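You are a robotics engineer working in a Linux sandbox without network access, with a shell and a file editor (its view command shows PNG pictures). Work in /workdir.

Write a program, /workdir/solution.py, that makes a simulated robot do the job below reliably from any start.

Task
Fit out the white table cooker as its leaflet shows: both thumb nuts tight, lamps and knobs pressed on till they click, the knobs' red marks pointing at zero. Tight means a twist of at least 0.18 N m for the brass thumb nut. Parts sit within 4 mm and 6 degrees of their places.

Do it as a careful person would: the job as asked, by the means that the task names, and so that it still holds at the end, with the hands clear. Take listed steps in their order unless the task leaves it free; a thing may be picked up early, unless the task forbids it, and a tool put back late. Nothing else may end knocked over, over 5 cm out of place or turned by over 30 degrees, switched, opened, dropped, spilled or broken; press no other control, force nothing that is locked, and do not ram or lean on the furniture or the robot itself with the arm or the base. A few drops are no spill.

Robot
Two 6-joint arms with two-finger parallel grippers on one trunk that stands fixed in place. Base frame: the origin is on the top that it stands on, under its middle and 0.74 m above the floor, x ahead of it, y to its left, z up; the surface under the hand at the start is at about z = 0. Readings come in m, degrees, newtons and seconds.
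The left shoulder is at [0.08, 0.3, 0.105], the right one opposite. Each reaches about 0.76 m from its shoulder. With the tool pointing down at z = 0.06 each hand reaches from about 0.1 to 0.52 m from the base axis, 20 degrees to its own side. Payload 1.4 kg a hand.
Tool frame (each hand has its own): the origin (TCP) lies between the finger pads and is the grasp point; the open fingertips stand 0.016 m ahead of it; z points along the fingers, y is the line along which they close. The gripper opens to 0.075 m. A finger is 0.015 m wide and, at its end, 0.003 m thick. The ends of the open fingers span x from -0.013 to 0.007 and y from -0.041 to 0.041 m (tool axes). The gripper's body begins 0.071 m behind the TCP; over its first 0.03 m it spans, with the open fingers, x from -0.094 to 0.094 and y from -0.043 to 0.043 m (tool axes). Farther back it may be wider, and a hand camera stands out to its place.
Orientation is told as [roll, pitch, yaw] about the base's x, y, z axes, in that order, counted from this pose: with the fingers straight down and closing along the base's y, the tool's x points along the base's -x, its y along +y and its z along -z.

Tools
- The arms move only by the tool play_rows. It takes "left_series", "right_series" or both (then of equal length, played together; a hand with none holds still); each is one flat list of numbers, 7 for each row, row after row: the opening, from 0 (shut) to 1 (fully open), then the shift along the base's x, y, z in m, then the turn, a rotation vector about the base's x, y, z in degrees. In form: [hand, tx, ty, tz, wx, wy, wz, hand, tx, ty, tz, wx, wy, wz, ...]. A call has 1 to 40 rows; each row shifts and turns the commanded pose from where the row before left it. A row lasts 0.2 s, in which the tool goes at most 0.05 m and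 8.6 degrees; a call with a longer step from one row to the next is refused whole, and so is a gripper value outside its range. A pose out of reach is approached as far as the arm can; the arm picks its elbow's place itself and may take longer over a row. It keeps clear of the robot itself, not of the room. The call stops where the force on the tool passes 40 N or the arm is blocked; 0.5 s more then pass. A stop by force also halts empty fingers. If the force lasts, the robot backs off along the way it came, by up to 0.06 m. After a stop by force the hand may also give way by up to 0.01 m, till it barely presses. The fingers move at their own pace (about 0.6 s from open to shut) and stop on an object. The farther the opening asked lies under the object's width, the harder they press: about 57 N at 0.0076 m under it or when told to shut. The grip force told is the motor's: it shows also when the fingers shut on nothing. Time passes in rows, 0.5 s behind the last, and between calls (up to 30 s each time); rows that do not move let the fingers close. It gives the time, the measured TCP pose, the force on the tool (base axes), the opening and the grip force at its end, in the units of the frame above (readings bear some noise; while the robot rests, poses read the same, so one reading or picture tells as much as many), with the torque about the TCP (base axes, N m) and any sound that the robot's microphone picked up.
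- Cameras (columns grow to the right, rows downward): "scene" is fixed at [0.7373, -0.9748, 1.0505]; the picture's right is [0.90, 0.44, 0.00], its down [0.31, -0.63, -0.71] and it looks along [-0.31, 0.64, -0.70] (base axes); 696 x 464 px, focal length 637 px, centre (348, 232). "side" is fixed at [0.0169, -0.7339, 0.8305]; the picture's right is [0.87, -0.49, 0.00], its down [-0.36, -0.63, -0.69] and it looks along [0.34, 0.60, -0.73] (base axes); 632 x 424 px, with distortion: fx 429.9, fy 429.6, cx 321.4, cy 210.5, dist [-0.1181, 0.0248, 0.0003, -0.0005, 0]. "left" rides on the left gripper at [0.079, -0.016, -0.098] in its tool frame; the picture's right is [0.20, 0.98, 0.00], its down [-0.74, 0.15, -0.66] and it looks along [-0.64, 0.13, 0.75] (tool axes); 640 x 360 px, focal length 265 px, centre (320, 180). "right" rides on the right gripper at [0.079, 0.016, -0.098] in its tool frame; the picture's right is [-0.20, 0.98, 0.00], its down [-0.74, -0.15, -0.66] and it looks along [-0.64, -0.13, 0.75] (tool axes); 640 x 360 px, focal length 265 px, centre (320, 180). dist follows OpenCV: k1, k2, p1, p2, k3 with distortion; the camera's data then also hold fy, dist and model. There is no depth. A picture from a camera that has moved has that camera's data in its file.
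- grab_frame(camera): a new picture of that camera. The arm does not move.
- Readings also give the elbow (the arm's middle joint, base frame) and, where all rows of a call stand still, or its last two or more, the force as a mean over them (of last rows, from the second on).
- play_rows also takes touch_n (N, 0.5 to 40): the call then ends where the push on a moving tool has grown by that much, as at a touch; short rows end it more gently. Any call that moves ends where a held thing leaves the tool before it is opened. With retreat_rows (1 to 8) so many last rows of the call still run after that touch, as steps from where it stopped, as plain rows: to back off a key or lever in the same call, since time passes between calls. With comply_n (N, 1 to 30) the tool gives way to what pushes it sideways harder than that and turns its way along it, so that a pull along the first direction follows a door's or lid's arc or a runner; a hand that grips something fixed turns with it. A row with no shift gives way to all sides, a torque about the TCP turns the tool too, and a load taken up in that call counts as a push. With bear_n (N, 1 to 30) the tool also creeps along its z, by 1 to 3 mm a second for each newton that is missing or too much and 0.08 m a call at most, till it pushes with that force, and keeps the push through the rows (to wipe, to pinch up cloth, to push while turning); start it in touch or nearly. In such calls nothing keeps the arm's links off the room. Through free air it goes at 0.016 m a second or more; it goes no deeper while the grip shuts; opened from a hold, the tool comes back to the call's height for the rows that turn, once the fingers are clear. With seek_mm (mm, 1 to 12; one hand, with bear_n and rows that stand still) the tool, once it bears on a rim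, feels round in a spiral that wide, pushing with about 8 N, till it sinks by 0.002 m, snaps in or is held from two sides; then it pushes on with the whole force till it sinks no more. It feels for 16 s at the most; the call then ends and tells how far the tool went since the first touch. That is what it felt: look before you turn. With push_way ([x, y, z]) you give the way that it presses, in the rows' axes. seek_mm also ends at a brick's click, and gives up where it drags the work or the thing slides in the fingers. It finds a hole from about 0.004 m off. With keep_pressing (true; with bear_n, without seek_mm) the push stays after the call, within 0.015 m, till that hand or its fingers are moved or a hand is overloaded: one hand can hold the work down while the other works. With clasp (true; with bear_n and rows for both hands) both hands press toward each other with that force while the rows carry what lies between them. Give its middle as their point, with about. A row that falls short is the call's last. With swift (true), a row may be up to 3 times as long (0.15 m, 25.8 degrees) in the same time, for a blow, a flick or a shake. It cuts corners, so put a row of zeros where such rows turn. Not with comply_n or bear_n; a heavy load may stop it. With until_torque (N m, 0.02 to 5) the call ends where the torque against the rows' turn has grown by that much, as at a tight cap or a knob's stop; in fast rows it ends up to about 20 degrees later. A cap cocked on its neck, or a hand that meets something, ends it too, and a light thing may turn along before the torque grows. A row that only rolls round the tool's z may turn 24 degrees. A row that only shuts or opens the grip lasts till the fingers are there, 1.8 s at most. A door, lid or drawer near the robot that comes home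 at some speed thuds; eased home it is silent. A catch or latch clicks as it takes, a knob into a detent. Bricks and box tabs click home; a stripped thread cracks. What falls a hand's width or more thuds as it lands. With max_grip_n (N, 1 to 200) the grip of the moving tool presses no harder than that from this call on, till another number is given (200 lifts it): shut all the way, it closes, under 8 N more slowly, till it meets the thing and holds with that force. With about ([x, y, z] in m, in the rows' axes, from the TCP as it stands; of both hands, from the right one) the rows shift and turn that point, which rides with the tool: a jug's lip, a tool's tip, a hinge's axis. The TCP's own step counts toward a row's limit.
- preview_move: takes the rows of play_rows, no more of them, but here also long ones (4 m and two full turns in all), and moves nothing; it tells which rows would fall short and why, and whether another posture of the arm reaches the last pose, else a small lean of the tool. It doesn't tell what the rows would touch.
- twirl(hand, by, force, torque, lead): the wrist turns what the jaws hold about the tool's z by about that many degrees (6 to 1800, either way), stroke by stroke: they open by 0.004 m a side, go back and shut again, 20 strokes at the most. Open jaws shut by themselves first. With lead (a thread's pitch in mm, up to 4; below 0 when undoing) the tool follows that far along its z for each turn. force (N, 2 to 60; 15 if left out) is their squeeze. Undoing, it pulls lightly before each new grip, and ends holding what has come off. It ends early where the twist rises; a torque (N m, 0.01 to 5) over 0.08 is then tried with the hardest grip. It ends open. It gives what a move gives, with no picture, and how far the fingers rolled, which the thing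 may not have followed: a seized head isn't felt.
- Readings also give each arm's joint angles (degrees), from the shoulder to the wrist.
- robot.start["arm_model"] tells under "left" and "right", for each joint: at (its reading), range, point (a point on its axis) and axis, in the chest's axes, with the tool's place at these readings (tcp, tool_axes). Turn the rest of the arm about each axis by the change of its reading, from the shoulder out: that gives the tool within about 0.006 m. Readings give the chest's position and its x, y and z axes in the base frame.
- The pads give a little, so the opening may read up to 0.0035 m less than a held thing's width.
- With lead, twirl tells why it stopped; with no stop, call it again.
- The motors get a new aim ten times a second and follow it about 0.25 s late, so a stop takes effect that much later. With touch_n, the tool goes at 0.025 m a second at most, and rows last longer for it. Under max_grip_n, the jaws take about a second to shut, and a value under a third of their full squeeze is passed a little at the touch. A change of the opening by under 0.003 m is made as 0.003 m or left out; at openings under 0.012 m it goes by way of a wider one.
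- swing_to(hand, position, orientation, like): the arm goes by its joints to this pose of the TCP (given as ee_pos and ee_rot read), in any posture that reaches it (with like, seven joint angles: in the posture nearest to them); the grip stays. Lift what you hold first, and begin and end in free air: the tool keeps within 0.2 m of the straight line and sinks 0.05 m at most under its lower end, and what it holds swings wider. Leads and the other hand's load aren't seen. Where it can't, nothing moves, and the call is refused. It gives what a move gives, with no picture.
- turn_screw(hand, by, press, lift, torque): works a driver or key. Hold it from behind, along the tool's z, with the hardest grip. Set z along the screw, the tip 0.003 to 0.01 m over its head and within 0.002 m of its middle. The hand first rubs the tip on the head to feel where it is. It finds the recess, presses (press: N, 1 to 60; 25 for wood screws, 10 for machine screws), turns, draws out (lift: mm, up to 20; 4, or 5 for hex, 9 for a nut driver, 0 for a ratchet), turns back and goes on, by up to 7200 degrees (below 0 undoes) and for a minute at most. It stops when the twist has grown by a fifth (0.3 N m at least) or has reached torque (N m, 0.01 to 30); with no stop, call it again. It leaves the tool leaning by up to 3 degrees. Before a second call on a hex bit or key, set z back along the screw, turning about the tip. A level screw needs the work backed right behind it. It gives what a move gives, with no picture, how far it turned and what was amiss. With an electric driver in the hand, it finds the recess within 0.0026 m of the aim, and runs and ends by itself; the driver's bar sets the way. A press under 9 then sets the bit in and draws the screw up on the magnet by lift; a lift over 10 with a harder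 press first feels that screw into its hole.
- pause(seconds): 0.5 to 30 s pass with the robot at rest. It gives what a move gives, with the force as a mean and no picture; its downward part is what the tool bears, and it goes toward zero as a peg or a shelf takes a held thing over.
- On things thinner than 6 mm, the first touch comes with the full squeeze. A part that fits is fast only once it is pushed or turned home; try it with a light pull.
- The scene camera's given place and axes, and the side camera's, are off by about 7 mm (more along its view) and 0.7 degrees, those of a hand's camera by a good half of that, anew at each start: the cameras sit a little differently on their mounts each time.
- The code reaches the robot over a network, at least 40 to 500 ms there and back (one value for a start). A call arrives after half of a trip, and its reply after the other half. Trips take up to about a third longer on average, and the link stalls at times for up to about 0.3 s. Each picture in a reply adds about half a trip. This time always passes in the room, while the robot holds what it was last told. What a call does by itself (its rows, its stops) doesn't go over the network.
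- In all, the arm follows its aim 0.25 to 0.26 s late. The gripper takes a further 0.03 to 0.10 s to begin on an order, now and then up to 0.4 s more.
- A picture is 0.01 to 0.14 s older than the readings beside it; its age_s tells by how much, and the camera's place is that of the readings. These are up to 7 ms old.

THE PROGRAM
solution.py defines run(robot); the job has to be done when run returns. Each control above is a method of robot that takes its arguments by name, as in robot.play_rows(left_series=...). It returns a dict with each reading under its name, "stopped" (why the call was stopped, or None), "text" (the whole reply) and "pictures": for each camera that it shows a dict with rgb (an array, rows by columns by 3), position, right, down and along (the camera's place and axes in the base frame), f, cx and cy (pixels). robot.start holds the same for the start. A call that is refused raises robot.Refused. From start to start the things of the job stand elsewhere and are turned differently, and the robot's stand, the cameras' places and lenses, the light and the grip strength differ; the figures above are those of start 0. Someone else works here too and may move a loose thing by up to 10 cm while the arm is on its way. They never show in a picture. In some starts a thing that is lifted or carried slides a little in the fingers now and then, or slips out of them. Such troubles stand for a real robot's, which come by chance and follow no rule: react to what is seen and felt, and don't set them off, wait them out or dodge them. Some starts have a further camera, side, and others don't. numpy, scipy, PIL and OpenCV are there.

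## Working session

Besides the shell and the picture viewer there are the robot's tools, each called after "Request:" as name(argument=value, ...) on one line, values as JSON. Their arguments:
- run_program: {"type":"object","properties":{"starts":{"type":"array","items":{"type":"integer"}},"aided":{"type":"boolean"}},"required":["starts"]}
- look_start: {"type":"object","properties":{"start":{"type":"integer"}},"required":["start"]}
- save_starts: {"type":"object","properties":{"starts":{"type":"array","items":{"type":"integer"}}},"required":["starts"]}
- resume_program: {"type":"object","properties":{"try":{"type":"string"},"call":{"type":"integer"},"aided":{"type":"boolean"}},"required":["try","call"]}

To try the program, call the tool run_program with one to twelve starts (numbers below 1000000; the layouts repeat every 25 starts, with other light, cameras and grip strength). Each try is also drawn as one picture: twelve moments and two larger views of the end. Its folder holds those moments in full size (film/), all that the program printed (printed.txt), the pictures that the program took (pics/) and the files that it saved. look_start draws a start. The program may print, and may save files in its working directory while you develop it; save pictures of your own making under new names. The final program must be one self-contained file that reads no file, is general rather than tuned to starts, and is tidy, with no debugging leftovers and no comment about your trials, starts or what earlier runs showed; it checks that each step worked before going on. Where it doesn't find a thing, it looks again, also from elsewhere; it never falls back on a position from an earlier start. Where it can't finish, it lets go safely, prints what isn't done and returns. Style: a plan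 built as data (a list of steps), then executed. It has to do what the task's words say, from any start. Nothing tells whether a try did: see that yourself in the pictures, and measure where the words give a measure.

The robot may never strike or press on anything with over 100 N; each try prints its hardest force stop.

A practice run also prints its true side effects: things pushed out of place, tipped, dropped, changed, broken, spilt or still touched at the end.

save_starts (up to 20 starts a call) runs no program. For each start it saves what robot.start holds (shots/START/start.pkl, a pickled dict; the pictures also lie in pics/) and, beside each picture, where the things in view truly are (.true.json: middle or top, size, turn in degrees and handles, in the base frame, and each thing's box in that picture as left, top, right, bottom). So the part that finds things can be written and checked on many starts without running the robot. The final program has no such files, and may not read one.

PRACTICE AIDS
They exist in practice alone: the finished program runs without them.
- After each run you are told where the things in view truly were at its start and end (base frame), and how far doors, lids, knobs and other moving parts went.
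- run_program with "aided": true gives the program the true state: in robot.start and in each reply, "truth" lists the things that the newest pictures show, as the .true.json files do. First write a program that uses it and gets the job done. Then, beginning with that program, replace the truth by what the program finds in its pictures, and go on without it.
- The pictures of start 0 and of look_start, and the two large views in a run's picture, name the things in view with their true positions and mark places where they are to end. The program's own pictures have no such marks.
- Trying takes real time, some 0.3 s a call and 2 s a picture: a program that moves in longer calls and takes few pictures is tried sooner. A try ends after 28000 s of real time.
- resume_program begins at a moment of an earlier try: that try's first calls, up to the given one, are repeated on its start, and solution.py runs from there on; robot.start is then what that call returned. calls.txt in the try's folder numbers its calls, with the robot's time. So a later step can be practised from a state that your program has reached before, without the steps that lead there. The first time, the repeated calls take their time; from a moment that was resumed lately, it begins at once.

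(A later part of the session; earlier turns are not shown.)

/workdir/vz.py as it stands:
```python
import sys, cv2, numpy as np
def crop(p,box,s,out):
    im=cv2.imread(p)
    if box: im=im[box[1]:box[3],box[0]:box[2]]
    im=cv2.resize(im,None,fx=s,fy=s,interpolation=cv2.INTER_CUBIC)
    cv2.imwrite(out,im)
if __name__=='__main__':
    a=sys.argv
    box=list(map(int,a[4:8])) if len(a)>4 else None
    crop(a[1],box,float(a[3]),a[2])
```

View /workdir/v/a.png

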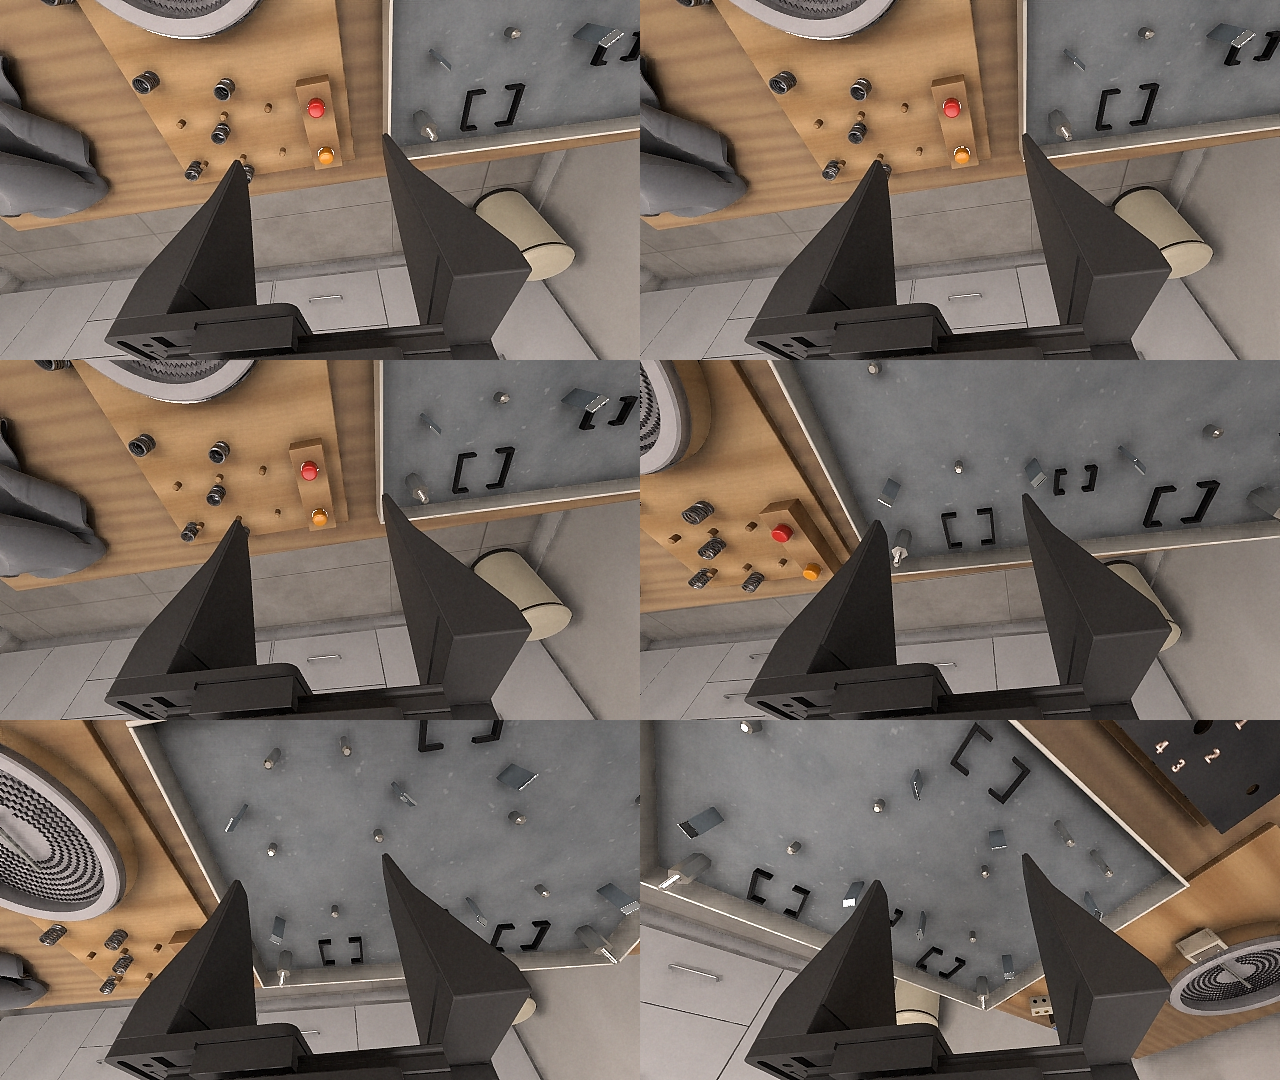

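View /workdir/v/b.png

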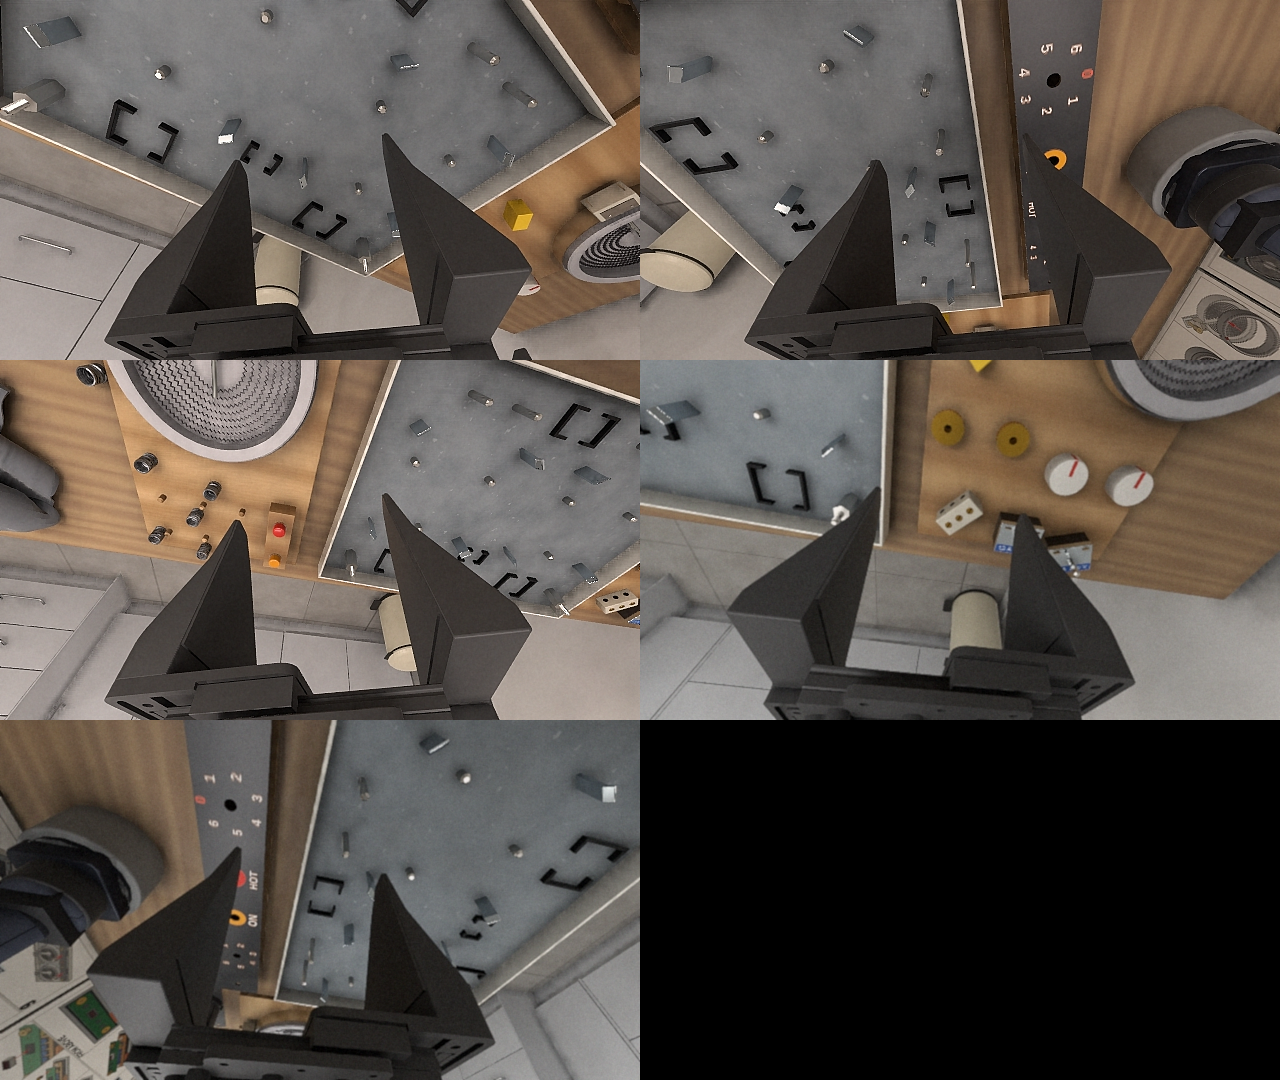

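```bash
cd /workdir; mkdir -p dev; cat > dev/kin0.py <<'E'
import numpy as np, pickle, cv2
from scipy.spatial.transform import Rotation as Rot
R0=np.diag([-1.,1,-1])
def Rof(rpy): return Rot.from_euler('xyz',rpy,degrees=True).as_matrix()@R0
def rv(w): return cv2.Rodrigues(np.asarray(w,float))[0]
def logr(R): return Rot.from_matrix(R).as_rotvec()
def T_(R,p):
    T=np.eye(4);T[:3,:3]=R;T[:3,3]=p;return T
J=[0,1,3,4,5,6]
class Kin:
    def __init__(s,start,h):
        m=start['arm_model'][h]; c=np.array(start['chest position'])
        s.q0=np.radians(np.array(m['at'])[J]); s.lim=np.radians(np.array(m['range'])[J])
        s.pt=np.array(m['point'])[J]+c; a=np.array(m['axis'])[J]; s.ax=a/np.linalg.norm(a,axis=1)[:,None]
        R=np.array(m['tool_axes']).T; u,_,v=np.linalg.svd(R)
        s.T0=T_(u@v,np.array(m['tcp'])+c)
    def fk(s,q,full=False):
        R=np.eye(3);p=np.zeros(3);A=[];P=[]
        for i in range(6):
            A.append(R@s.ax[i]);P.append(R@s.pt[i]+p)
            R=R@rv(s.ax[i]*(q[i]-s.q0[i])); p=P[-1]-R@s.pt[i]
        T=T_(R,p)@s.T0
        return (T,np.array(A),np.array(P)) if full else T
    def ik(s,T,q,lim=True):
        q=np.array(q,float)
        for it in range(40):
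            Tq,A,P=s.fk(q,True)
            e=np.r_[T[:3,3]-Tq[:3,3],0.2*logr(T[:3,:3]@Tq[:3,:3].T)]
            if np.abs(e).max()<1e-6: break
            Jm=np.vstack([np.cross(A,Tq[:3,3]-P).T,0.2*A.T])
            d=np.linalg.solve(Jm.T@Jm+1e-6*np.eye(6),Jm.T@e)
            q+=d*min(1,0.4/np.abs(d).max())
            if lim: q=np.clip(q,s.lim[:,0],s.lim[:,1])
        return q,np.abs(e).max()
class Rec:
    def __init__(s,robot):
        s.robot=robot; s.log=[('start',{},{k:v for k,v in robot.start.items()})]; s.r=robot.start
        s.kin={h:Kin(robot.start,h) for h in('left','right')}
        s.cmd={h:s.T(h) for h in('left','right')}; s.g={'left':1,'right':1}
    def call(s,name,**k):
        r=getattr(s.robot,name)(**k); s.log.append((name,k,r))
        if 't' in r: s.r=r
        return r
    def save(s): pickle.dump(s.log,open('log.pkl','wb'))
    def T(s,h): return T_(Rof(s.r[h+'_ee_rot']),s.r[h+'_ee_pos'])
    def q(s,h): return np.radians(np.array(s.r[h+'_joint angles'])[J])
    def path(s,h,Ts,**k):
        rows=[];c=s.cmd[h]
        for T in Ts:
            rows.append([s.g[h],*(T[:3,3]-c[:3,3]),*np.degrees(logr(T[:3,:3]@c[:3,:3].T))]);c=T
        for i in range(0,len(rows),40):
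            r=s.call('play_rows',**{h+'_series':[float(x) for row in rows[i:i+40] for x in row]},**k)
            if r['stopped'] or any('reach' in a for a in r): print('!!',r['stopped'],[r[a] for a in r if 'reach' in a])
        s.cmd[h]=c
        return r
    def goq(s,h,q):
        K=s.kin[h]; qa,_=K.ik(s.cmd[h],s.q(h))
        for n in range(1,200):
            Ts=[K.fk(qa+(q-qa)*i/n) for i in range(n+1)]
            if all(np.linalg.norm(a[:3,3]-b[:3,3])<0.04 and np.linalg.norm(logr(a[:3,:3]@b[:3,:3].T))<0.13 for a,b in zip(Ts,Ts[1:])): break
        return s.path(h,Ts[1:])
    def go(s,h,T):
        q,e=s.kin[h].ik(T,s.q(h))
        if e>1e-3: print('unreach',h,T[:3,3],e,np.degrees(q).round())
        return s.goq(h,q)
    def line(s,h,T,step=0.03,**k):
        c=s.cmd[h];d=T[:3,3]-c[:3,3];w=logr(T[:3,:3]@c[:3,:3].T)
        n=int(max(np.linalg.norm(d)/step,np.linalg.norm(w)/0.12))+1
        return s.path(h,[T_(rv(w*i/n)@c[:3,:3],c[:3,3]+d*i/n) for i in range(1,n+1)],**k)
    def pic(s,c): return s.call('grab_frame',camera=c)['pictures'][c]
def camT(h):
    sg=1 if h=='right' else -1
    al=np.array([-0.64,-0.13*sg,0.75]);r=np.array([-0.2*sg,0.98,0]);al/=np.linalg.norm(al);r-=al*(r@al);r/=np.linalg.norm(r)
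    return T_(np.c_[r,np.cross(al,r),al],[0.079,0.016*sg,-0.098])
E
cat > /tmp/t.py <<'E'
import sys; sys.path.insert(0,'/workdir/dev')
from kin0 import *
st=pickle.load(open('/workdir/shots/0/start.pkl','rb'))
np.set_printoptions(precision=4,suppress=True)
for h in('left','right'):
    K=Kin(st,h)
    T,A,P=K.fk(np.radians([0,0,90,90,90,0]),True);print(T);print(A);print(P)
    for i in range(3):
        s=pickle.load(open(f'/workdir/shots/{i}/start.pkl','rb'))
        p=s['pictures'][h];C=T_(np.c_[p['right'],p['down'],p['along']],p['position'])
        print((np.linalg.inv(T_(Rof(s[h+'_ee_rot']),s[h+'_ee_pos']))@C)[:3].ravel(),p['f'])
K=Kin(st,'right')
print(K.fk(np.radians([59.8, 3.2, 103.4, 74.3, 90.2, -29.5])),[0.2023, -0.0997, 0.1166],Rof([0.3, 0.9, 89.3]))
print([pickle.load(open(f'/workdir/shots/{i}/start.pkl','rb'))['pictures']['left']['f'] for i in range(25)])
# leaflet plane from the scene camera
p=st['pictures']['scene'];q=st['pictures']['side']
def ray(p,u,v): 
    d=np.array(p['right'])*(u-p['cx'])/p['f']+np.array(p['down'])*(v-p['cy'])/p['f']+np.array(p['along']);return np.array(p['position']),d/np.linalg.norm(d)
def tri(a,b):
    M=sum(np.eye(3)-np.outer(d,d) for o,d in(a,b));return np.linalg.solve(M,sum((np.eye(3)-np.outer(d,d))@o for o,d in(a,b)))
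print(tri(ray(p,218/2.2,295/2.2),ray(q,35/2.2,690/2.2)),tri(ray(p,398/2.2,532/2.2),ray(q,357/2.2,757/2.2)),tri(ray(p,473/2.2,95/2.2),ray(q,15/2.2,345/2.2)))
E
python3 /tmp/t.py
```

```text
[[-1.      0.     -0.      0.2808]
 [ 0.      1.      0.0001  0.3   ]
 [ 0.      0.0001 -1.      0.1889]
 [ 0.      0.      0.      1.    ]]
[[ 0.      0.     -1.    ]
 [ 0.0001  1.      0.    ]
 [ 0.0001  1.      0.    ]
 [ 0.0001  1.      0.    ]
 [ 1.     -0.0001  0.    ]
 [ 0.     -0.0001  1.    ]]
[[0.0598 0.3    0.0642]
 [0.0798 0.3    0.1051]
 [0.0798 0.3    0.3692]
 [0.3248 0.3    0.4292]
 [0.3643 0.3    0.3552]
 [0.3248 0.3    0.3199]]
[ 0.203  -0.7397 -0.6416  0.0788  0.9792  0.1537  0.1327 -0.0157  0.0005
 -0.6551  0.7555 -0.0984] 264.7
[ 0.2033 -0.7385 -0.6429  0.078   0.9791  0.1527  0.1343 -0.0164 -0.0009
 -0.6568  0.7541 -0.0982] 264.7
[ 0.2027 -0.7387 -0.6428  0.0783  0.9792  0.1526  0.1333 -0.017  -0.0003
 -0.6566  0.7543 -0.0983] 264.7
[[-1.     -0.      0.0001  0.2808]
 [-0.      1.      0.     -0.3   ]
 [-0.0001  0.     -1.      0.1888]
 [ 0.      0.      0.      1.    ]]
[[ 0.      0.      1.    ]
 [-0.      1.      0.    ]
 [-0.      1.     -0.    ]
 [-0.      1.     -0.    ]
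 [-1.     -0.     -0.0001]
 [ 0.0001  0.     -1.    ]]
[[ 0.0598 -0.3     0.0642]
 [ 0.0798 -0.3     0.1051]
 [ 0.0797 -0.2999  0.3691]
 [ 0.3247 -0.2999  0.4292]
 [ 0.3643 -0.3     0.3552]
 [ 0.3248 -0.3     0.3199]]
[-0.2027 -0.7394 -0.6421  0.0791  0.9793 -0.1526 -0.1336  0.0165  0.0008
 -0.6558  0.7549 -0.0976] 264.7
[-0.2029 -0.7383 -0.6433  0.0785  0.9792 -0.1534 -0.1327  0.0167 -0.0007
 -0.6568  0.754  -0.0977] 264.7
[-0.2038 -0.7384 -0.6428  0.0783  0.979  -0.1544 -0.1332  0.0164 -0.0009
 -0.6565  0.7543 -0.0975] 264.7
[[-0.0121 -0.9999 -0.0048  0.2021]
 [-0.9998  0.0122 -0.0152 -0.0997]
 [ 0.0153  0.0047 -0.9999  0.1166]
 [ 0.      0.      0.      1.    ]] [0.2023, -0.0997, 0.1166] [[-0.0122 -0.9999 -0.0054]
 [-0.9998  0.0123 -0.0156]
 [ 0.0157  0.0052 -0.9999]]
[264.7, 264.7, 264.7, 264.7, 264.7, 264.7, 264.7, 264.7, 264.7, 264.7, 264.7, 264.7, 264.7, 264.7, 264.7, 264.7, 264.7, 264.7, 264.7, 264.7, 264.7, 264.7, 264.7, 264.7, 264.7]
[-0.2214 -0.2191  0.2522] [-0.0687 -0.2168 -0.005 ] [-0.212   0.193   0.2612]
```

```bash
cd /workdir; cat > /tmp/t.py <<'E'
import sys; sys.path.insert(0,'/workdir/dev')
from kin0 import *
from scipy.optimize import minimize
st=pickle.load(open('/workdir/shots/0/start.pkl','rb'))
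np.set_printoptions(precision=3,suppress=True)
n=np.array([0.86,0,0.51]);o=np.array([-0.069,0,0]);up=np.array([-0.51,0,0.86])
rng=np.random.default_rng(0)
for h,sg in(('right',-1),('left',1)):
  K=Kin(st,h)
  for (yy,uu) in [(0.15,0.21),(0.055,0.21),(0.15,0.13),(0.055,0.13),(0.15,0.05),(0.055,0.05)]:
    tgt=o+up*uu+np.array([0,sg*yy,0])
    def cost(q):
        T,A,P=K.fk(q,True);C=T@camT(h)
        pts=np.array([[0,.04,.016],[0,-.04,.016],[-.094,.043,-.071],[-.094,-.043,-.071],[.09,0,-.098],[-.12,0,-.17],[0,0.043,-.07],[0,-.043,-.07]])@T[:3,:3].T+T[:3,3]
        pts=np.vstack([pts,P[2:],(P[2]+P[3])/2])
        c=np.sum(np.maximum(0,0.05-(pts-o)@n)**2)*1e4+np.sum(np.maximum(0,0.08-pts[:,2])**2)*1e4+np.sum(np.maximum(0,0.06-sg*pts[:,1])**2)*1e4
        v=C[:3,:3].T@(tgt-C[:3,3]);d=np.linalg.norm(v)
        c+=np.sum((v/d-np.array([0,-0.3,0.954]))**2)*10+(d-0.09)**2*60+(1-(C[:3,3]-tgt)@n/d)*2
        return c
    best=None
    for k in range(8):
        q=np.radians([rng.uniform(60,170),rng.uniform(-60,20),rng.uniform(60,150),rng.uniform(-40,80),90,rng.uniform(-90,90)])
        r=minimize(cost,q,bounds=K.lim+[0.06,-0.06],method='L-BFGS-B')
        if best is None or r.fun<best.fun: best=r
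    C=K.fk(best.x)@camT(h)
    print(repr((h,np.degrees(best.x).round().tolist())),', #',round(best.fun,2),np.linalg.norm(C[:3,3]-tgt).round(3),K.fk(best.x)[:3,3])
E
python3 /tmp/t.py
```

```text
('right', [118.0, -15.0, 98.0, 75.0, 48.0, -36.0]) , # 0.53 0.181 [-0.133 -0.137  0.236]
('right', [129.0, -54.0, 145.0, 28.0, 72.0, -115.0]) , # 0.59 0.188 [-0.123 -0.095  0.216]
('right', [112.0, -27.0, 120.0, 67.0, 48.0, -57.0]) , # 0.53 0.181 [-0.094 -0.144  0.17 ]
('right', [116.0, -59.0, 154.0, 31.0, 63.0, -115.0]) , # 0.6 0.188 [-0.085 -0.094  0.153]
('right', [100.0, -34.0, 139.0, 63.0, 46.0, -82.0]) , # 0.53 0.181 [-0.053 -0.15   0.101]
('right', [111.0, -40.0, 142.0, 46.0, 63.0, -99.0]) , # 0.76 0.192 [-0.06  -0.092  0.115]
('left', [143.0, -47.0, 124.0, 54.0, 72.0, -76.0]) , # 0.53 0.181 [-0.13   0.171  0.231]
('left', [129.0, -54.0, 145.0, 28.0, 72.0, -115.0]) , # 0.59 0.188 [-0.123  0.095  0.216]
('left', [109.0, -20.0, 117.0, 70.0, 45.0, -51.0]) , # 0.53 0.181 [-0.093  0.138  0.168]
('left', [116.0, -59.0, 154.0, 31.0, 63.0, -115.0]) , # 0.6 0.188 [-0.085  0.094  0.153]
('left', [100.0, -38.0, 140.0, 62.0, 46.0, -86.0]) , # 0.53 0.181 [-0.053  0.153  0.101]
('left', [111.0, -40.0, 142.0, 46.0, 63.0, -99.0]) , # 0.76 0.192 [-0.06   0.092  0.115]
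```

```bash
cd /workdir; cat > solution.py <<'E'
import sys; sys.path.insert(0,'/workdir/dev')
from kin0 import *
def run(robot):
    R=Rec(robot); h='right'
    f=open('steps.txt','w')
    def rep(tag):
        T=R.T(h);c=R.cmd[h]
        print(tag,'cmd',(c[:3,3]*1000).round(1),'err',((T[:3,3]-c[:3,3])*1000).round(1),np.degrees(logr(T[:3,:3]@c[:3,:3].T)).round(1),'F',R.r[h+'_contact_force'],R.r['t'],file=f)
    R.go(h,T_(Rof([0,0,30]),[0.3,-0.12,0.09]));rep('go')
    for ax in range(3):
        for d in [1]*6+[-1]*10+[2]*2:
            T=R.cmd[h].copy();T[ax,3]+=d*0.001;R.line(h,T);rep(f'{ax} {d}')
    R.call('pause',seconds=2);rep('pause')
    for i in range(3):
        R.line(h,R.cmd[h]);rep('zero')
    for h in('right','left'):
        R.goq(h,np.radians([20,-20,110,60,90,0]))
        R.goq(h,np.radians([100,-45,115,60,70,-30]))
        for q in ([118.0, -15.0, 98.0, 75.0, 48.0, -36.0],[112.0, -27.0, 120.0, 67.0, 48.0, -57.0],[100.0, -34.0, 139.0, 63.0, 46.0, -82.0],[111.0, -40.0, 142.0, 46.0, 63.0, -99.0],[116.0, -59.0, 154.0, 31.0, 63.0, -112.0],[129.0, -54.0, 145.0, 28.0, 72.0, -112.0]):
            R.goq(h,np.radians(q));R.pic(h)
        R.goq(h,np.radians([100,-45,115,60,70,-30]))
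        R.goq(h,np.radians([20,-20,110,60,90,0]))
    R.save()
E
cat > dev/mont.py <<'E'
import sys,glob,cv2,numpy as np
def mont(ims,cols,out,s=1):
    ims=[cv2.imread(p) if isinstance(p,str) else p for p in ims]
    if s!=1: ims=[cv2.resize(i,None,fx=s,fy=s,interpolation=cv2.INTER_CUBIC if s>1 else cv2.INTER_AREA) for i in ims]
    H=max(i.shape[0] for i in ims);W=max(i.shape[1] for i in ims)
    rows=-(-len(ims)//cols);M=np.zeros((rows*H,cols*W,3),np.uint8)
    for k,i in enumerate(ims): M[k//cols*H:k//cols*H+i.shape[0],k%cols*W:k%cols*W+i.shape[1]]=i
    cv2.imwrite(out,M)
if __name__=='__main__':
    mont(sys.argv[4:],int(sys.argv[2]),sys.argv[1],float(sys.argv[3]))
E
```

```text
(no output)
```

Request:
run_program(starts=[0])

```text
start 0: the program ran to its end; ended at 123 s after 91 calls; force stops 0; side effects: none; picture: runs/005_start0/film.png
truly, at the start (base frame, m): table cooker pan middle [0.335, -0.005, 0.027], turned 88.0 degrees; support spring middle [0.277, -0.455, 0.01], turned 159.0 degrees; support spring middle [0.41, -0.377, 0.018], turned 119.0 degrees; support spring middle [0.465, -0.37, 0.018], turned -118.0 degrees; cooker element middle [0.229, -0.345, 0.023], turned 180.0 degrees; energy regulator middle [0.463, 0.388, 0.032], turned 111.0 degrees; support spring middle [0.368, -0.355, 0.018], turned -138.0 degrees; support spring middle [0.349, -0.421, 0.018], turned 59.0 degrees; support spring middle [0.449, -0.426, 0.018], turned 131.0 degrees; cooker element middle [0.24, 0.39, 0.023], turned -92.0 degrees; energy regulator middle [0.449, 0.328, 0.032], turned 90.0 degrees; porcelain terminal block middle [0.436, 0.266, 0.018], turned 138.0 degrees; suppressor capacitor middle [0.303, 0.255, 0.019],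 turned -132.0 degrees; control panel middle [0.131, -0.01, 0.026], turned 90.0 degrees; brass thumb nut middle [0.359, 0.244, 0.015], turned -90.0 degrees; control knob middle [0.381, 0.354, 0.017], turned 90.0 degrees
truly, at the end (base frame, m): table cooker pan middle [0.335, -0.005, 0.027], turned 88.0 degrees; support spring middle [0.277, -0.455, 0.01], turned 159.0 degrees; support spring middle [0.41, -0.377, 0.018], turned 119.0 degrees; support spring middle [0.465, -0.37, 0.018], turned -118.0 degrees; cooker element middle [0.229, -0.345, 0.023], turned 180.0 degrees; energy regulator middle [0.463, 0.388, 0.032], turned 111.0 degrees; support spring middle [0.368, -0.355, 0.018], turned -138.0 degrees; support spring middle [0.349, -0.421, 0.018], turned 59.0 degrees; support spring middle [0.449, -0.426, 0.018], turned 131.0 degrees; cooker element middle [0.24, 0.39, 0.023], turned -92.0 degrees; energy regulator middle [0.449, 0.328, 0.032], turned 90.0 degrees; porcelain terminal block middle [0.436, 0.266, 0.018], turned 138.0 degrees; suppressor capacitor middle [0.303, 0.255, 0.019], turned -132.0 degrees; control panel middle [0.131, -0.01, 0.026], turned 90.0 degrees; brass thumb nut middle [0.359, 0.244, 0.015], turned -90.0 degrees; control knob middle [0.381, 0.354, 0.017], turned 90.0 degrees
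```

```bash
cd /workdir; d=$(ls -d runs/* | tail -1); cat $d/steps.txt; ls $d/pics/*.png
```

```text
go cmd [ 300. -120.   90.] err [ 0.7 -0.1 -1.2] [ 0.3  1.1 -0. ] F [1.4, 1.2, 0.5] 1.9
0 1 cmd [ 301. -120.   90.] err [-1.1  0.4 -1.3] [0.2 1.2 0.2] F [0.8, 0.3, -0.2] 3.0
0 1 cmd [ 302. -120.   90.] err [-1.6  0.7 -1.4] [0.3 1.1 0.2] F [0.6, 0.6, -0.8] 4.1
0 1 cmd [ 303. -120.   90.] err [-2.4  0.2 -1.1] [0.3 1.1 0.1] F [-0.6, 0.3, -0.8] 5.2
0 1 cmd [ 304. -120.   90.] err [-3.2 -0.1 -1.2] [ 0.3  1.1 -0. ] F [0.9, 0.0, -1.0] 6.3
0 1 cmd [ 305. -120.   90.] err [-3.9 -0.2 -1.2] [ 0.3  1.1 -0. ] F [-1.2, 0.3, 0.0] 7.3
0 1 cmd [ 306. -120.   90.] err [-3.9  0.1 -0.4] [ 0.4  0.9 -0. ] F [-0.6, -0.3, -0.3] 8.5
0 -1 cmd [ 305. -120.   90.] err [-3.6  1.4 -0.4] [0.4 0.8 0.1] F [-0.7, -0.3, 0.1] 9.6
0 -1 cmd [ 304. -120.   90.] err [-2.6  1.2 -0.2] [0.4 0.8 0.1] F [0.2, -0.2, 0.1] 10.6
0 -1 cmd [ 303. -120.   90.] err [-1.2  1.2 -0.2] [0.2 0.6 0.2] F [1.9, 0.4, -0.4] 11.7
0 -1 cmd [ 302. -120.   90.] err [ 0.4  0.4 -0.4] [0.1 0.5 0.2] F [1.2, 0.0, 0.1] 12.8
0 -1 cmd [ 301. -120.   90.] err [ 0.9  0.2 -0.9] [-0.1  0.5  0.1] F [-0.2, 0.2, 1.3] 13.9
0 -1 cmd [ 300. -120.   90.] err [ 1.4  0.1 -1.2] [-0.1  0.6  0.1] F [1.8, 0.3, 0.7] 15.1
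0 -1 cmd [ 299. -120.   90.] err [ 0.7  0.8 -1.1] [-0.1  0.6  0.2] F [1.6, 0.1, 0.3] 16.2
0 -1 cmd [ 298. -120.   90.] err [ 0.6  0.3 -1.7] [-0.2  0.7  0.2] F [1.3, 0.7, 0.0] 17.3
0 -1 cmd [ 297. -120.   90.] err [ 1.1 -0.5 -1.3] [-0.2  0.7  0.2] F [0.9, 0.1, -0.4] 18.5
0 -1 cmd [ 296. -120.   90.] err [ 0.5 -0.2 -1.1] [-0.1  0.6  0.2] F [1.7, 1.2, 1.0] 19.6
0 2 cmd [ 298. -120.   90.] err [-1.3 -0.1 -1.3] [-0.1  0.6  0.2] F [0.1, -0.3, -0.1] 20.6
0 2 cmd [ 300. -120.   90.] err [-3.  -0.6 -1.4] [-0.1  0.6  0.1] F [-1.0, -0.3, -0.1] 21.7
1 1 cmd [ 300. -119.   90.] err [-3.1 -1.2 -1.2] [-0.1  0.6  0.2] F [-0.4, -1.0, 0.2] 22.7
1 1 cmd [ 300. -118.   90.] err [-2.8 -1.5 -0.6] [-0.1  0.5  0.2] F [-0.4, -0.1, 0.1] 23.8
1 1 cmd [ 300. -117.   90.] err [-2.1 -1.5  0.4] [0.2 0.3 0.2] F [-0.9, -0.9, 0.3] 24.9
1 1 cmd [ 300. -116.   90.] err [-1.7 -1.5  0.7] [0.2 0.2 0.2] F [-0.6, -1.0, -1.2] 26.1
1 1 cmd [ 300. -115.   90.] err [-1.5 -0.8  1.2] [0.3 0.1 0.2] F [-0.3, -0.5, 1.2] 27.1
1 1 cmd [ 300. -114.   90.] err [-2.  -1.   0.9] [0.3 0.2 0.2] F [-0.2, -0.1, -0.4] 28.2
1 -1 cmd [ 300. -115.   90.] err [-1.9 -0.3  1. ] [0.3 0.2 0.2] F [0.3, -1.1, -0.2] 29.3
1 -1 cmd [ 300. -116.   90.] err [-1.7  0.1  1.2] [0.3 0.1 0.1] F [-1.1, -0.4, -0.4] 30.4
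1 -1 cmd [ 300. -117.   90.] err [-1.3  1.1  1.2] [0.3 0.1 0. ] F [-0.2, 0.1, 0.7] 31.4
1 -1 cmd [ 300. -118.   90.] err [-1.3  2.   1.2] [0.3 0.1 0. ] F [0.0, -0.9, -0.2] 32.5
1 -1 cmd [ 300. -119.   90.] err [-0.9  2.7  1.1] [0.3 0.1 0. ] F [-0.3, 0.2, -0.4] 33.6
1 -1 cmd [ 300. -120.   90.] err [-0.5  3.2  1.1] [0.3 0.1 0. ] F [1.0, 0.3, 0.6] 34.7
1 -1 cmd [ 300. -121.   90.] err [-0.1  3.6  1.1] [0.3 0.1 0. ] F [0.9, 0.6, 0.5] 35.8
1 -1 cmd [ 300. -122.   90.] err [0.1 3.9 0.9] [ 0.3  0.1 -0.1] F [0.4, 1.2, 0.7] 36.8
1 -1 cmd [ 300. -123.   90.] err [-0.6  3.4  0.1] [ 0.1  0.3 -0.1] F [0.6, -0.2, 0.3] 37.9
1 -1 cmd [ 300. -124.   90.] err [-0.7  3.2 -0.6] [ 0.   0.4 -0.1] F [1.6, 0.6, 0.0] 39.0
1 2 cmd [ 300. -122.   90.] err [-0.9  1.3 -0.6] [-0.   0.4 -0.1] F [0.7, -0.1, -0.1] 40.1
1 2 cmd [ 300. -120.   90.] err [-1.5  0.1 -0.4] [-0.   0.4  0.1] F [-0.2, 0.3, -0.5] 41.2
2 1 cmd [ 300. -120.   91.] err [-1.9  0.4 -1.3] [-0.   0.4  0.1] F [-0.6, 0.3, -0.3] 42.3
2 1 cmd [ 300. -120.   92.] err [-1.9  0.2 -2.2] [-0.   0.4  0.1] F [0.3, -0.3, -0.3] 43.5
2 1 cmd [ 300. -120.   93.] err [-1.8  0.2 -3.2] [-0.   0.4  0.1] F [-0.5, 0.5, 0.0] 44.5
2 1 cmd [ 300. -120.   94.] err [-1.7  0.6 -2.6] [-0.   0.4  0.2] F [1.2, 0.0, 0.0] 45.6
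2 1 cmd [ 300. -120.   95.] err [-1.8  0.1 -3.5] [-0.1  0.5  0.1] F [-0.9, 0.0, -0.7] 46.6
2 1 cmd [ 300. -120.   96.] err [-1.3  0.3 -3. ] [-0.   0.4  0.1] F [0.0, -0.4, -0.1] 47.8
2 -1 cmd [ 300. -120.   95.] err [-0.9  0.5 -2.2] [-0.   0.4  0.1] F [-0.8, -1.0, -0.7] 48.9
2 -1 cmd [ 300. -120.   94.] err [-1.   0.5 -1.1] [-0.   0.4  0.1] F [0.0, -0.6, -0.7] 50.0
2 -1 cmd [ 300. -120.   93.] err [-0.9  0.6 -0.1] [0.  0.4 0.1] F [-0.9, -0.6, -0.5] 51.0
2 -1 cmd [ 300. -120.   92.] err [-0.9  0.7  0.7] [0.  0.4 0.1] F [0.1, -0.1, 0.2] 52.1
2 -1 cmd [ 300. -120.   91.] err [-0.7  0.9  1.6] [0.1 0.3 0.1] F [0.6, -0.2, 0.3] 53.2
2 -1 cmd [ 300. -120.   90.] err [-0.6  1.4  1.8] [0.1 0.2 0.1] F [-0.7, 0.4, 0.7] 54.3
2 -1 cmd [ 300. -120.   89.] err [-0.2  1.3  2.5] [0.2 0.1 0.1] F [0.3, 0.4, 0.4] 55.4
2 -1 cmd [ 300. -120.   88.] err [0.  1.3 2.9] [0.2 0.1 0.1] F [-0.4, -0.3, 0.5] 56.4
2 -1 cmd [ 300. -120.   87.] err [0.  1.5 2.4] [0.2 0.  0.1] F [-0.1, 0.6, 0.1] 57.5
2 -1 cmd [ 300. -120.   86.] err [0.2 1.4 2.7] [0.2 0.  0.1] F [-0.1, 0.4, -0.2] 58.6
2 2 cmd [ 300. -120.   88.] err [-0.6  1.5  0.7] [0.2 0.1 0.1] F [0.5, 1.2, 0.0] 59.6
2 2 cmd [ 300. -120.   90.] err [-0.7  1.  -1.1] [0.2 0.1 0.1] F [0.6, 0.5, 0.2] 60.7
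pause cmd [ 300. -120.   90.] err [-0.5  1.2 -1.2] [0.2 0.1 0.1] F [0.2, -0.5, -0.8] 63.6
zero cmd [ 300. -120.   90.] err [-0.5  1.2 -1.1] [0.2 0.1 0.1] F [-0.1, -0.3, -0.5] 64.6
zero cmd [ 300. -120.   90.] err [-0.5  1.2 -1.1] [0.2 0.1 0.1] F [0.2, 0.3, -0.7] 65.7
zero cmd [ 300. -120.   90.] err [-0.5  1.2 -1.1] [0.2 0.1 0.1] F [0.5, -0.4, -0.2] 66.8
runs/005_start0/pics/000_left.png
runs/005_start0/pics/000_right.png
runs/005_start0/pics/000_scene.png
runs/005_start0/pics/000_side.png
runs/005_start0/pics/076_right.png
runs/005_start0/pics/078_right.png
runs/005_start0/pics/081_right.png
runs/005_start0/pics/083_right.png
runs/005_start0/pics/086_right.png
runs/005_start0/pics/088_right.png
runs/005_start0/pics/097_left.png
runs/005_start0/pics/099_left.png
runs/005_start0/pics/101_left.png
runs/005_start0/pics/104_left.png
runs/005_start0/pics/106_left.png
runs/005_start0/pics/108_left.png
```

```bash
cd /workdir; python3 - <<'E'
import sys;sys.path.insert(0,'dev')
from mont import *
d='runs/005_start0/pics/'
mont([cv2.imread(d+f)[:240,130:510] for f in ['076_right.png','078_right.png','081_right.png','083_right.png','086_right.png','088_right.png']],2,'v/a.png',2)
mont([cv2.imread(d+f)[:240,130:510] for f in ['097_left.png','099_left.png','101_left.png','104_left.png','106_left.png','108_left.png']],2,'v/b.png',2)
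E
```

```text
(no output)
```

View /workdir/v/a.png

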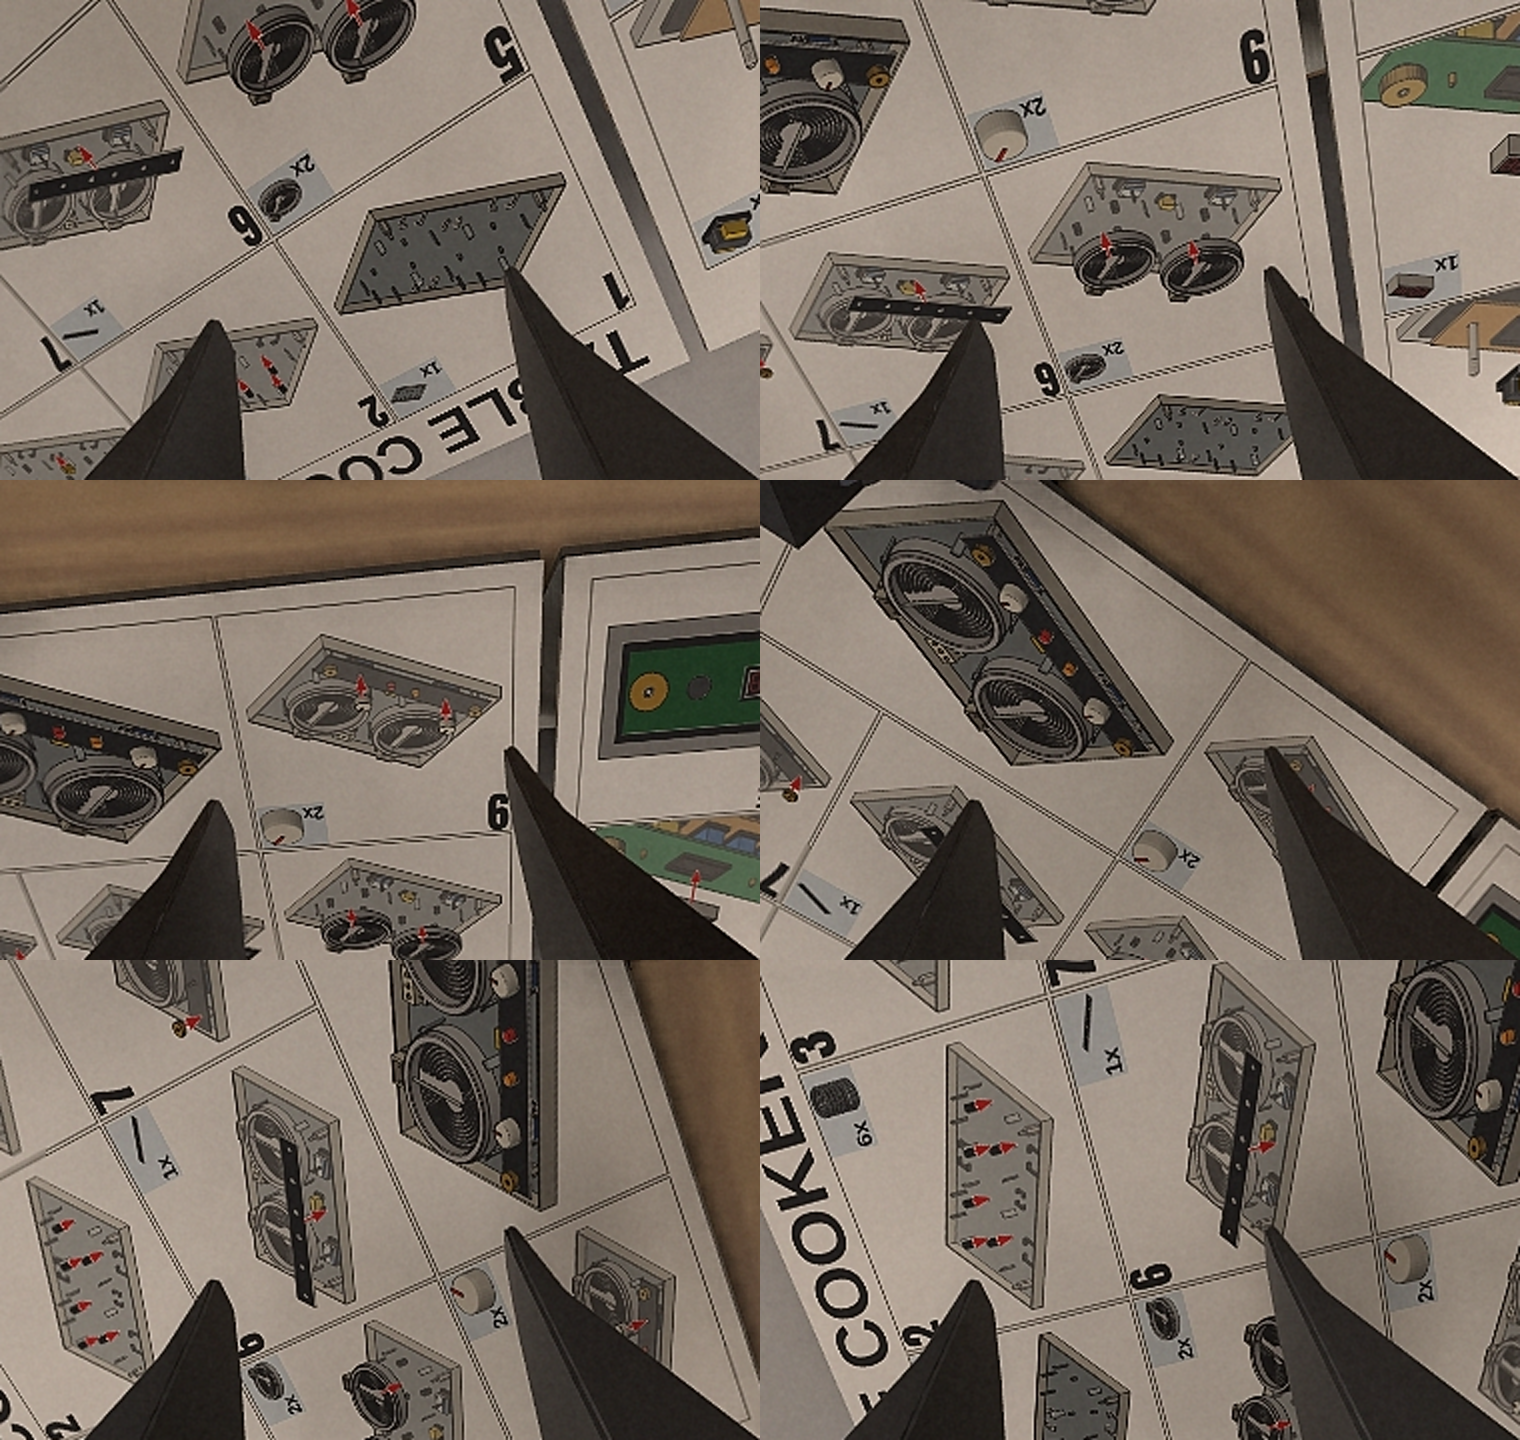

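View /workdir/v/b.png

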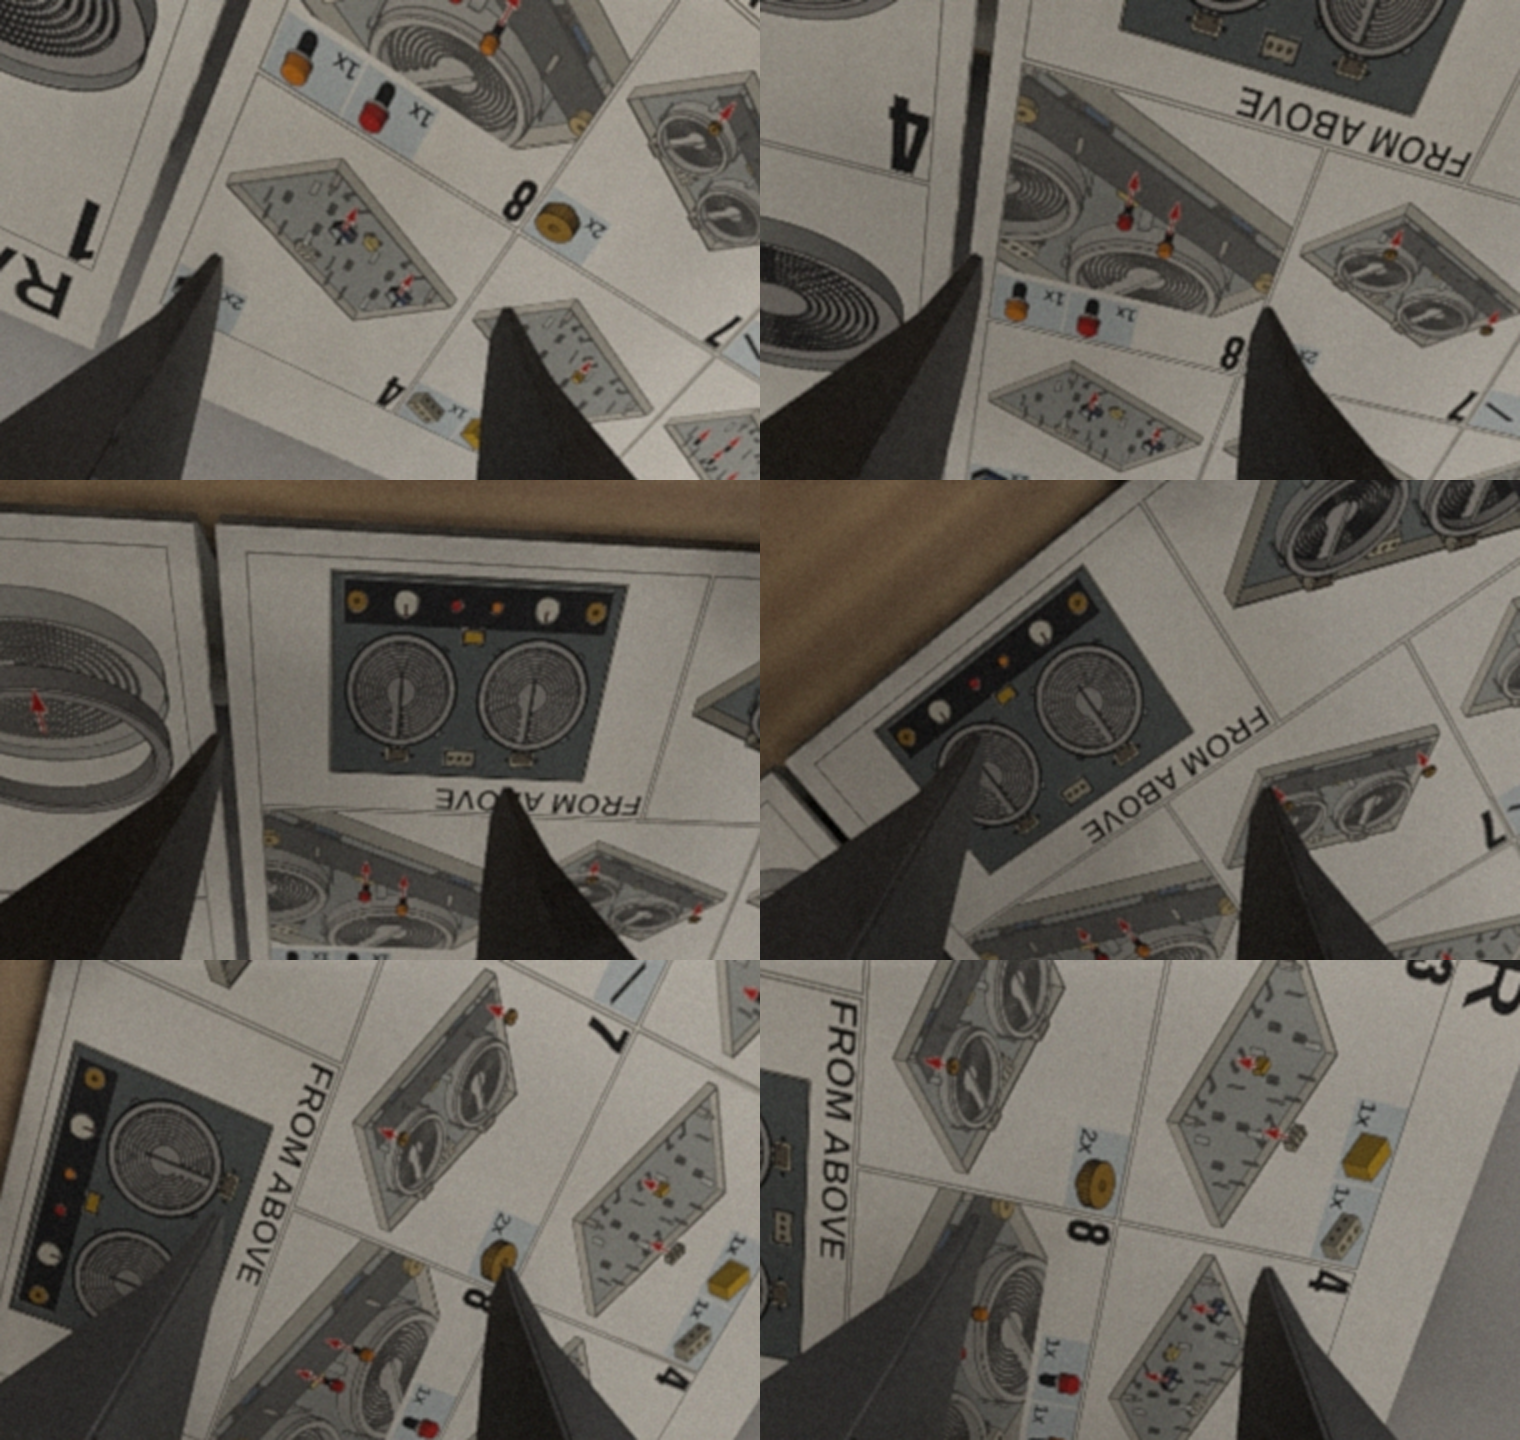

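```bash
cd /workdir
cat > solution.py <<'E'
import sys,time; sys.path.insert(0,'/workdir/dev')
from kin0 import *
def run(robot):
    t0=time.time()
    R=Rec(robot); rng=np.random.default_rng(int(1e4*sum(robot.start['pictures']['scene']['position'])+1e5))
    for h,sg in(('right',-1),('left',1)):
        K=R.kin[h]
        for p,rpy in [([.27,.30,.15],[0,0,0]),([.33,.40,.13],[0,0,15]),([.40,.42,.11],[0,0,0]),([.42,.32,.11],[0,0,0]),([.42,.24,.11],[0,0,-15]),([.2,.36,.14],[0,0,20])]:
            R.go(h,T_(Rof([0,0,rpy[2]*sg]),[p[0],p[1]*sg,p[2]]));R.pic(h)
        n=0
        while n<14:
            p=np.array([rng.uniform(.2,.46),sg*rng.uniform(-.08,.2),rng.uniform(.095,.14)])
            Rm=rv(np.r_[rng.normal(0,.2,2),0])@Rof([0,0,-sg*rng.uniform(-60,130)])
            T=T_(Rm,p);q,e=K.ik(T,np.radians([45,30,70,70,90,0]))
            if e>1e-4 or (q-K.lim[:,0]).min()<.04 or (K.lim[:,1]-q).min()<.04: continue
            C=T@camT(h);d=C[:3,:3]@[0,-.3,1];g=C[:3,3]-d*C[2,3]/d[2]
            if not(.22<g[0]<.46 and abs(g[1])<.17): continue
            qa=R.q(h)
            if min(K.fk(qa+(q-qa)*s)[2,3] for s in np.linspace(0,1,9))<.092: continue
            R.goq(h,q);R.pic(h);n+=1
        R.goq(h,np.radians([0,10,90,80,90,0]))
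    R.pic('scene')
    R.save(); print(time.time()-t0)
E
```

```text
(no output)
```

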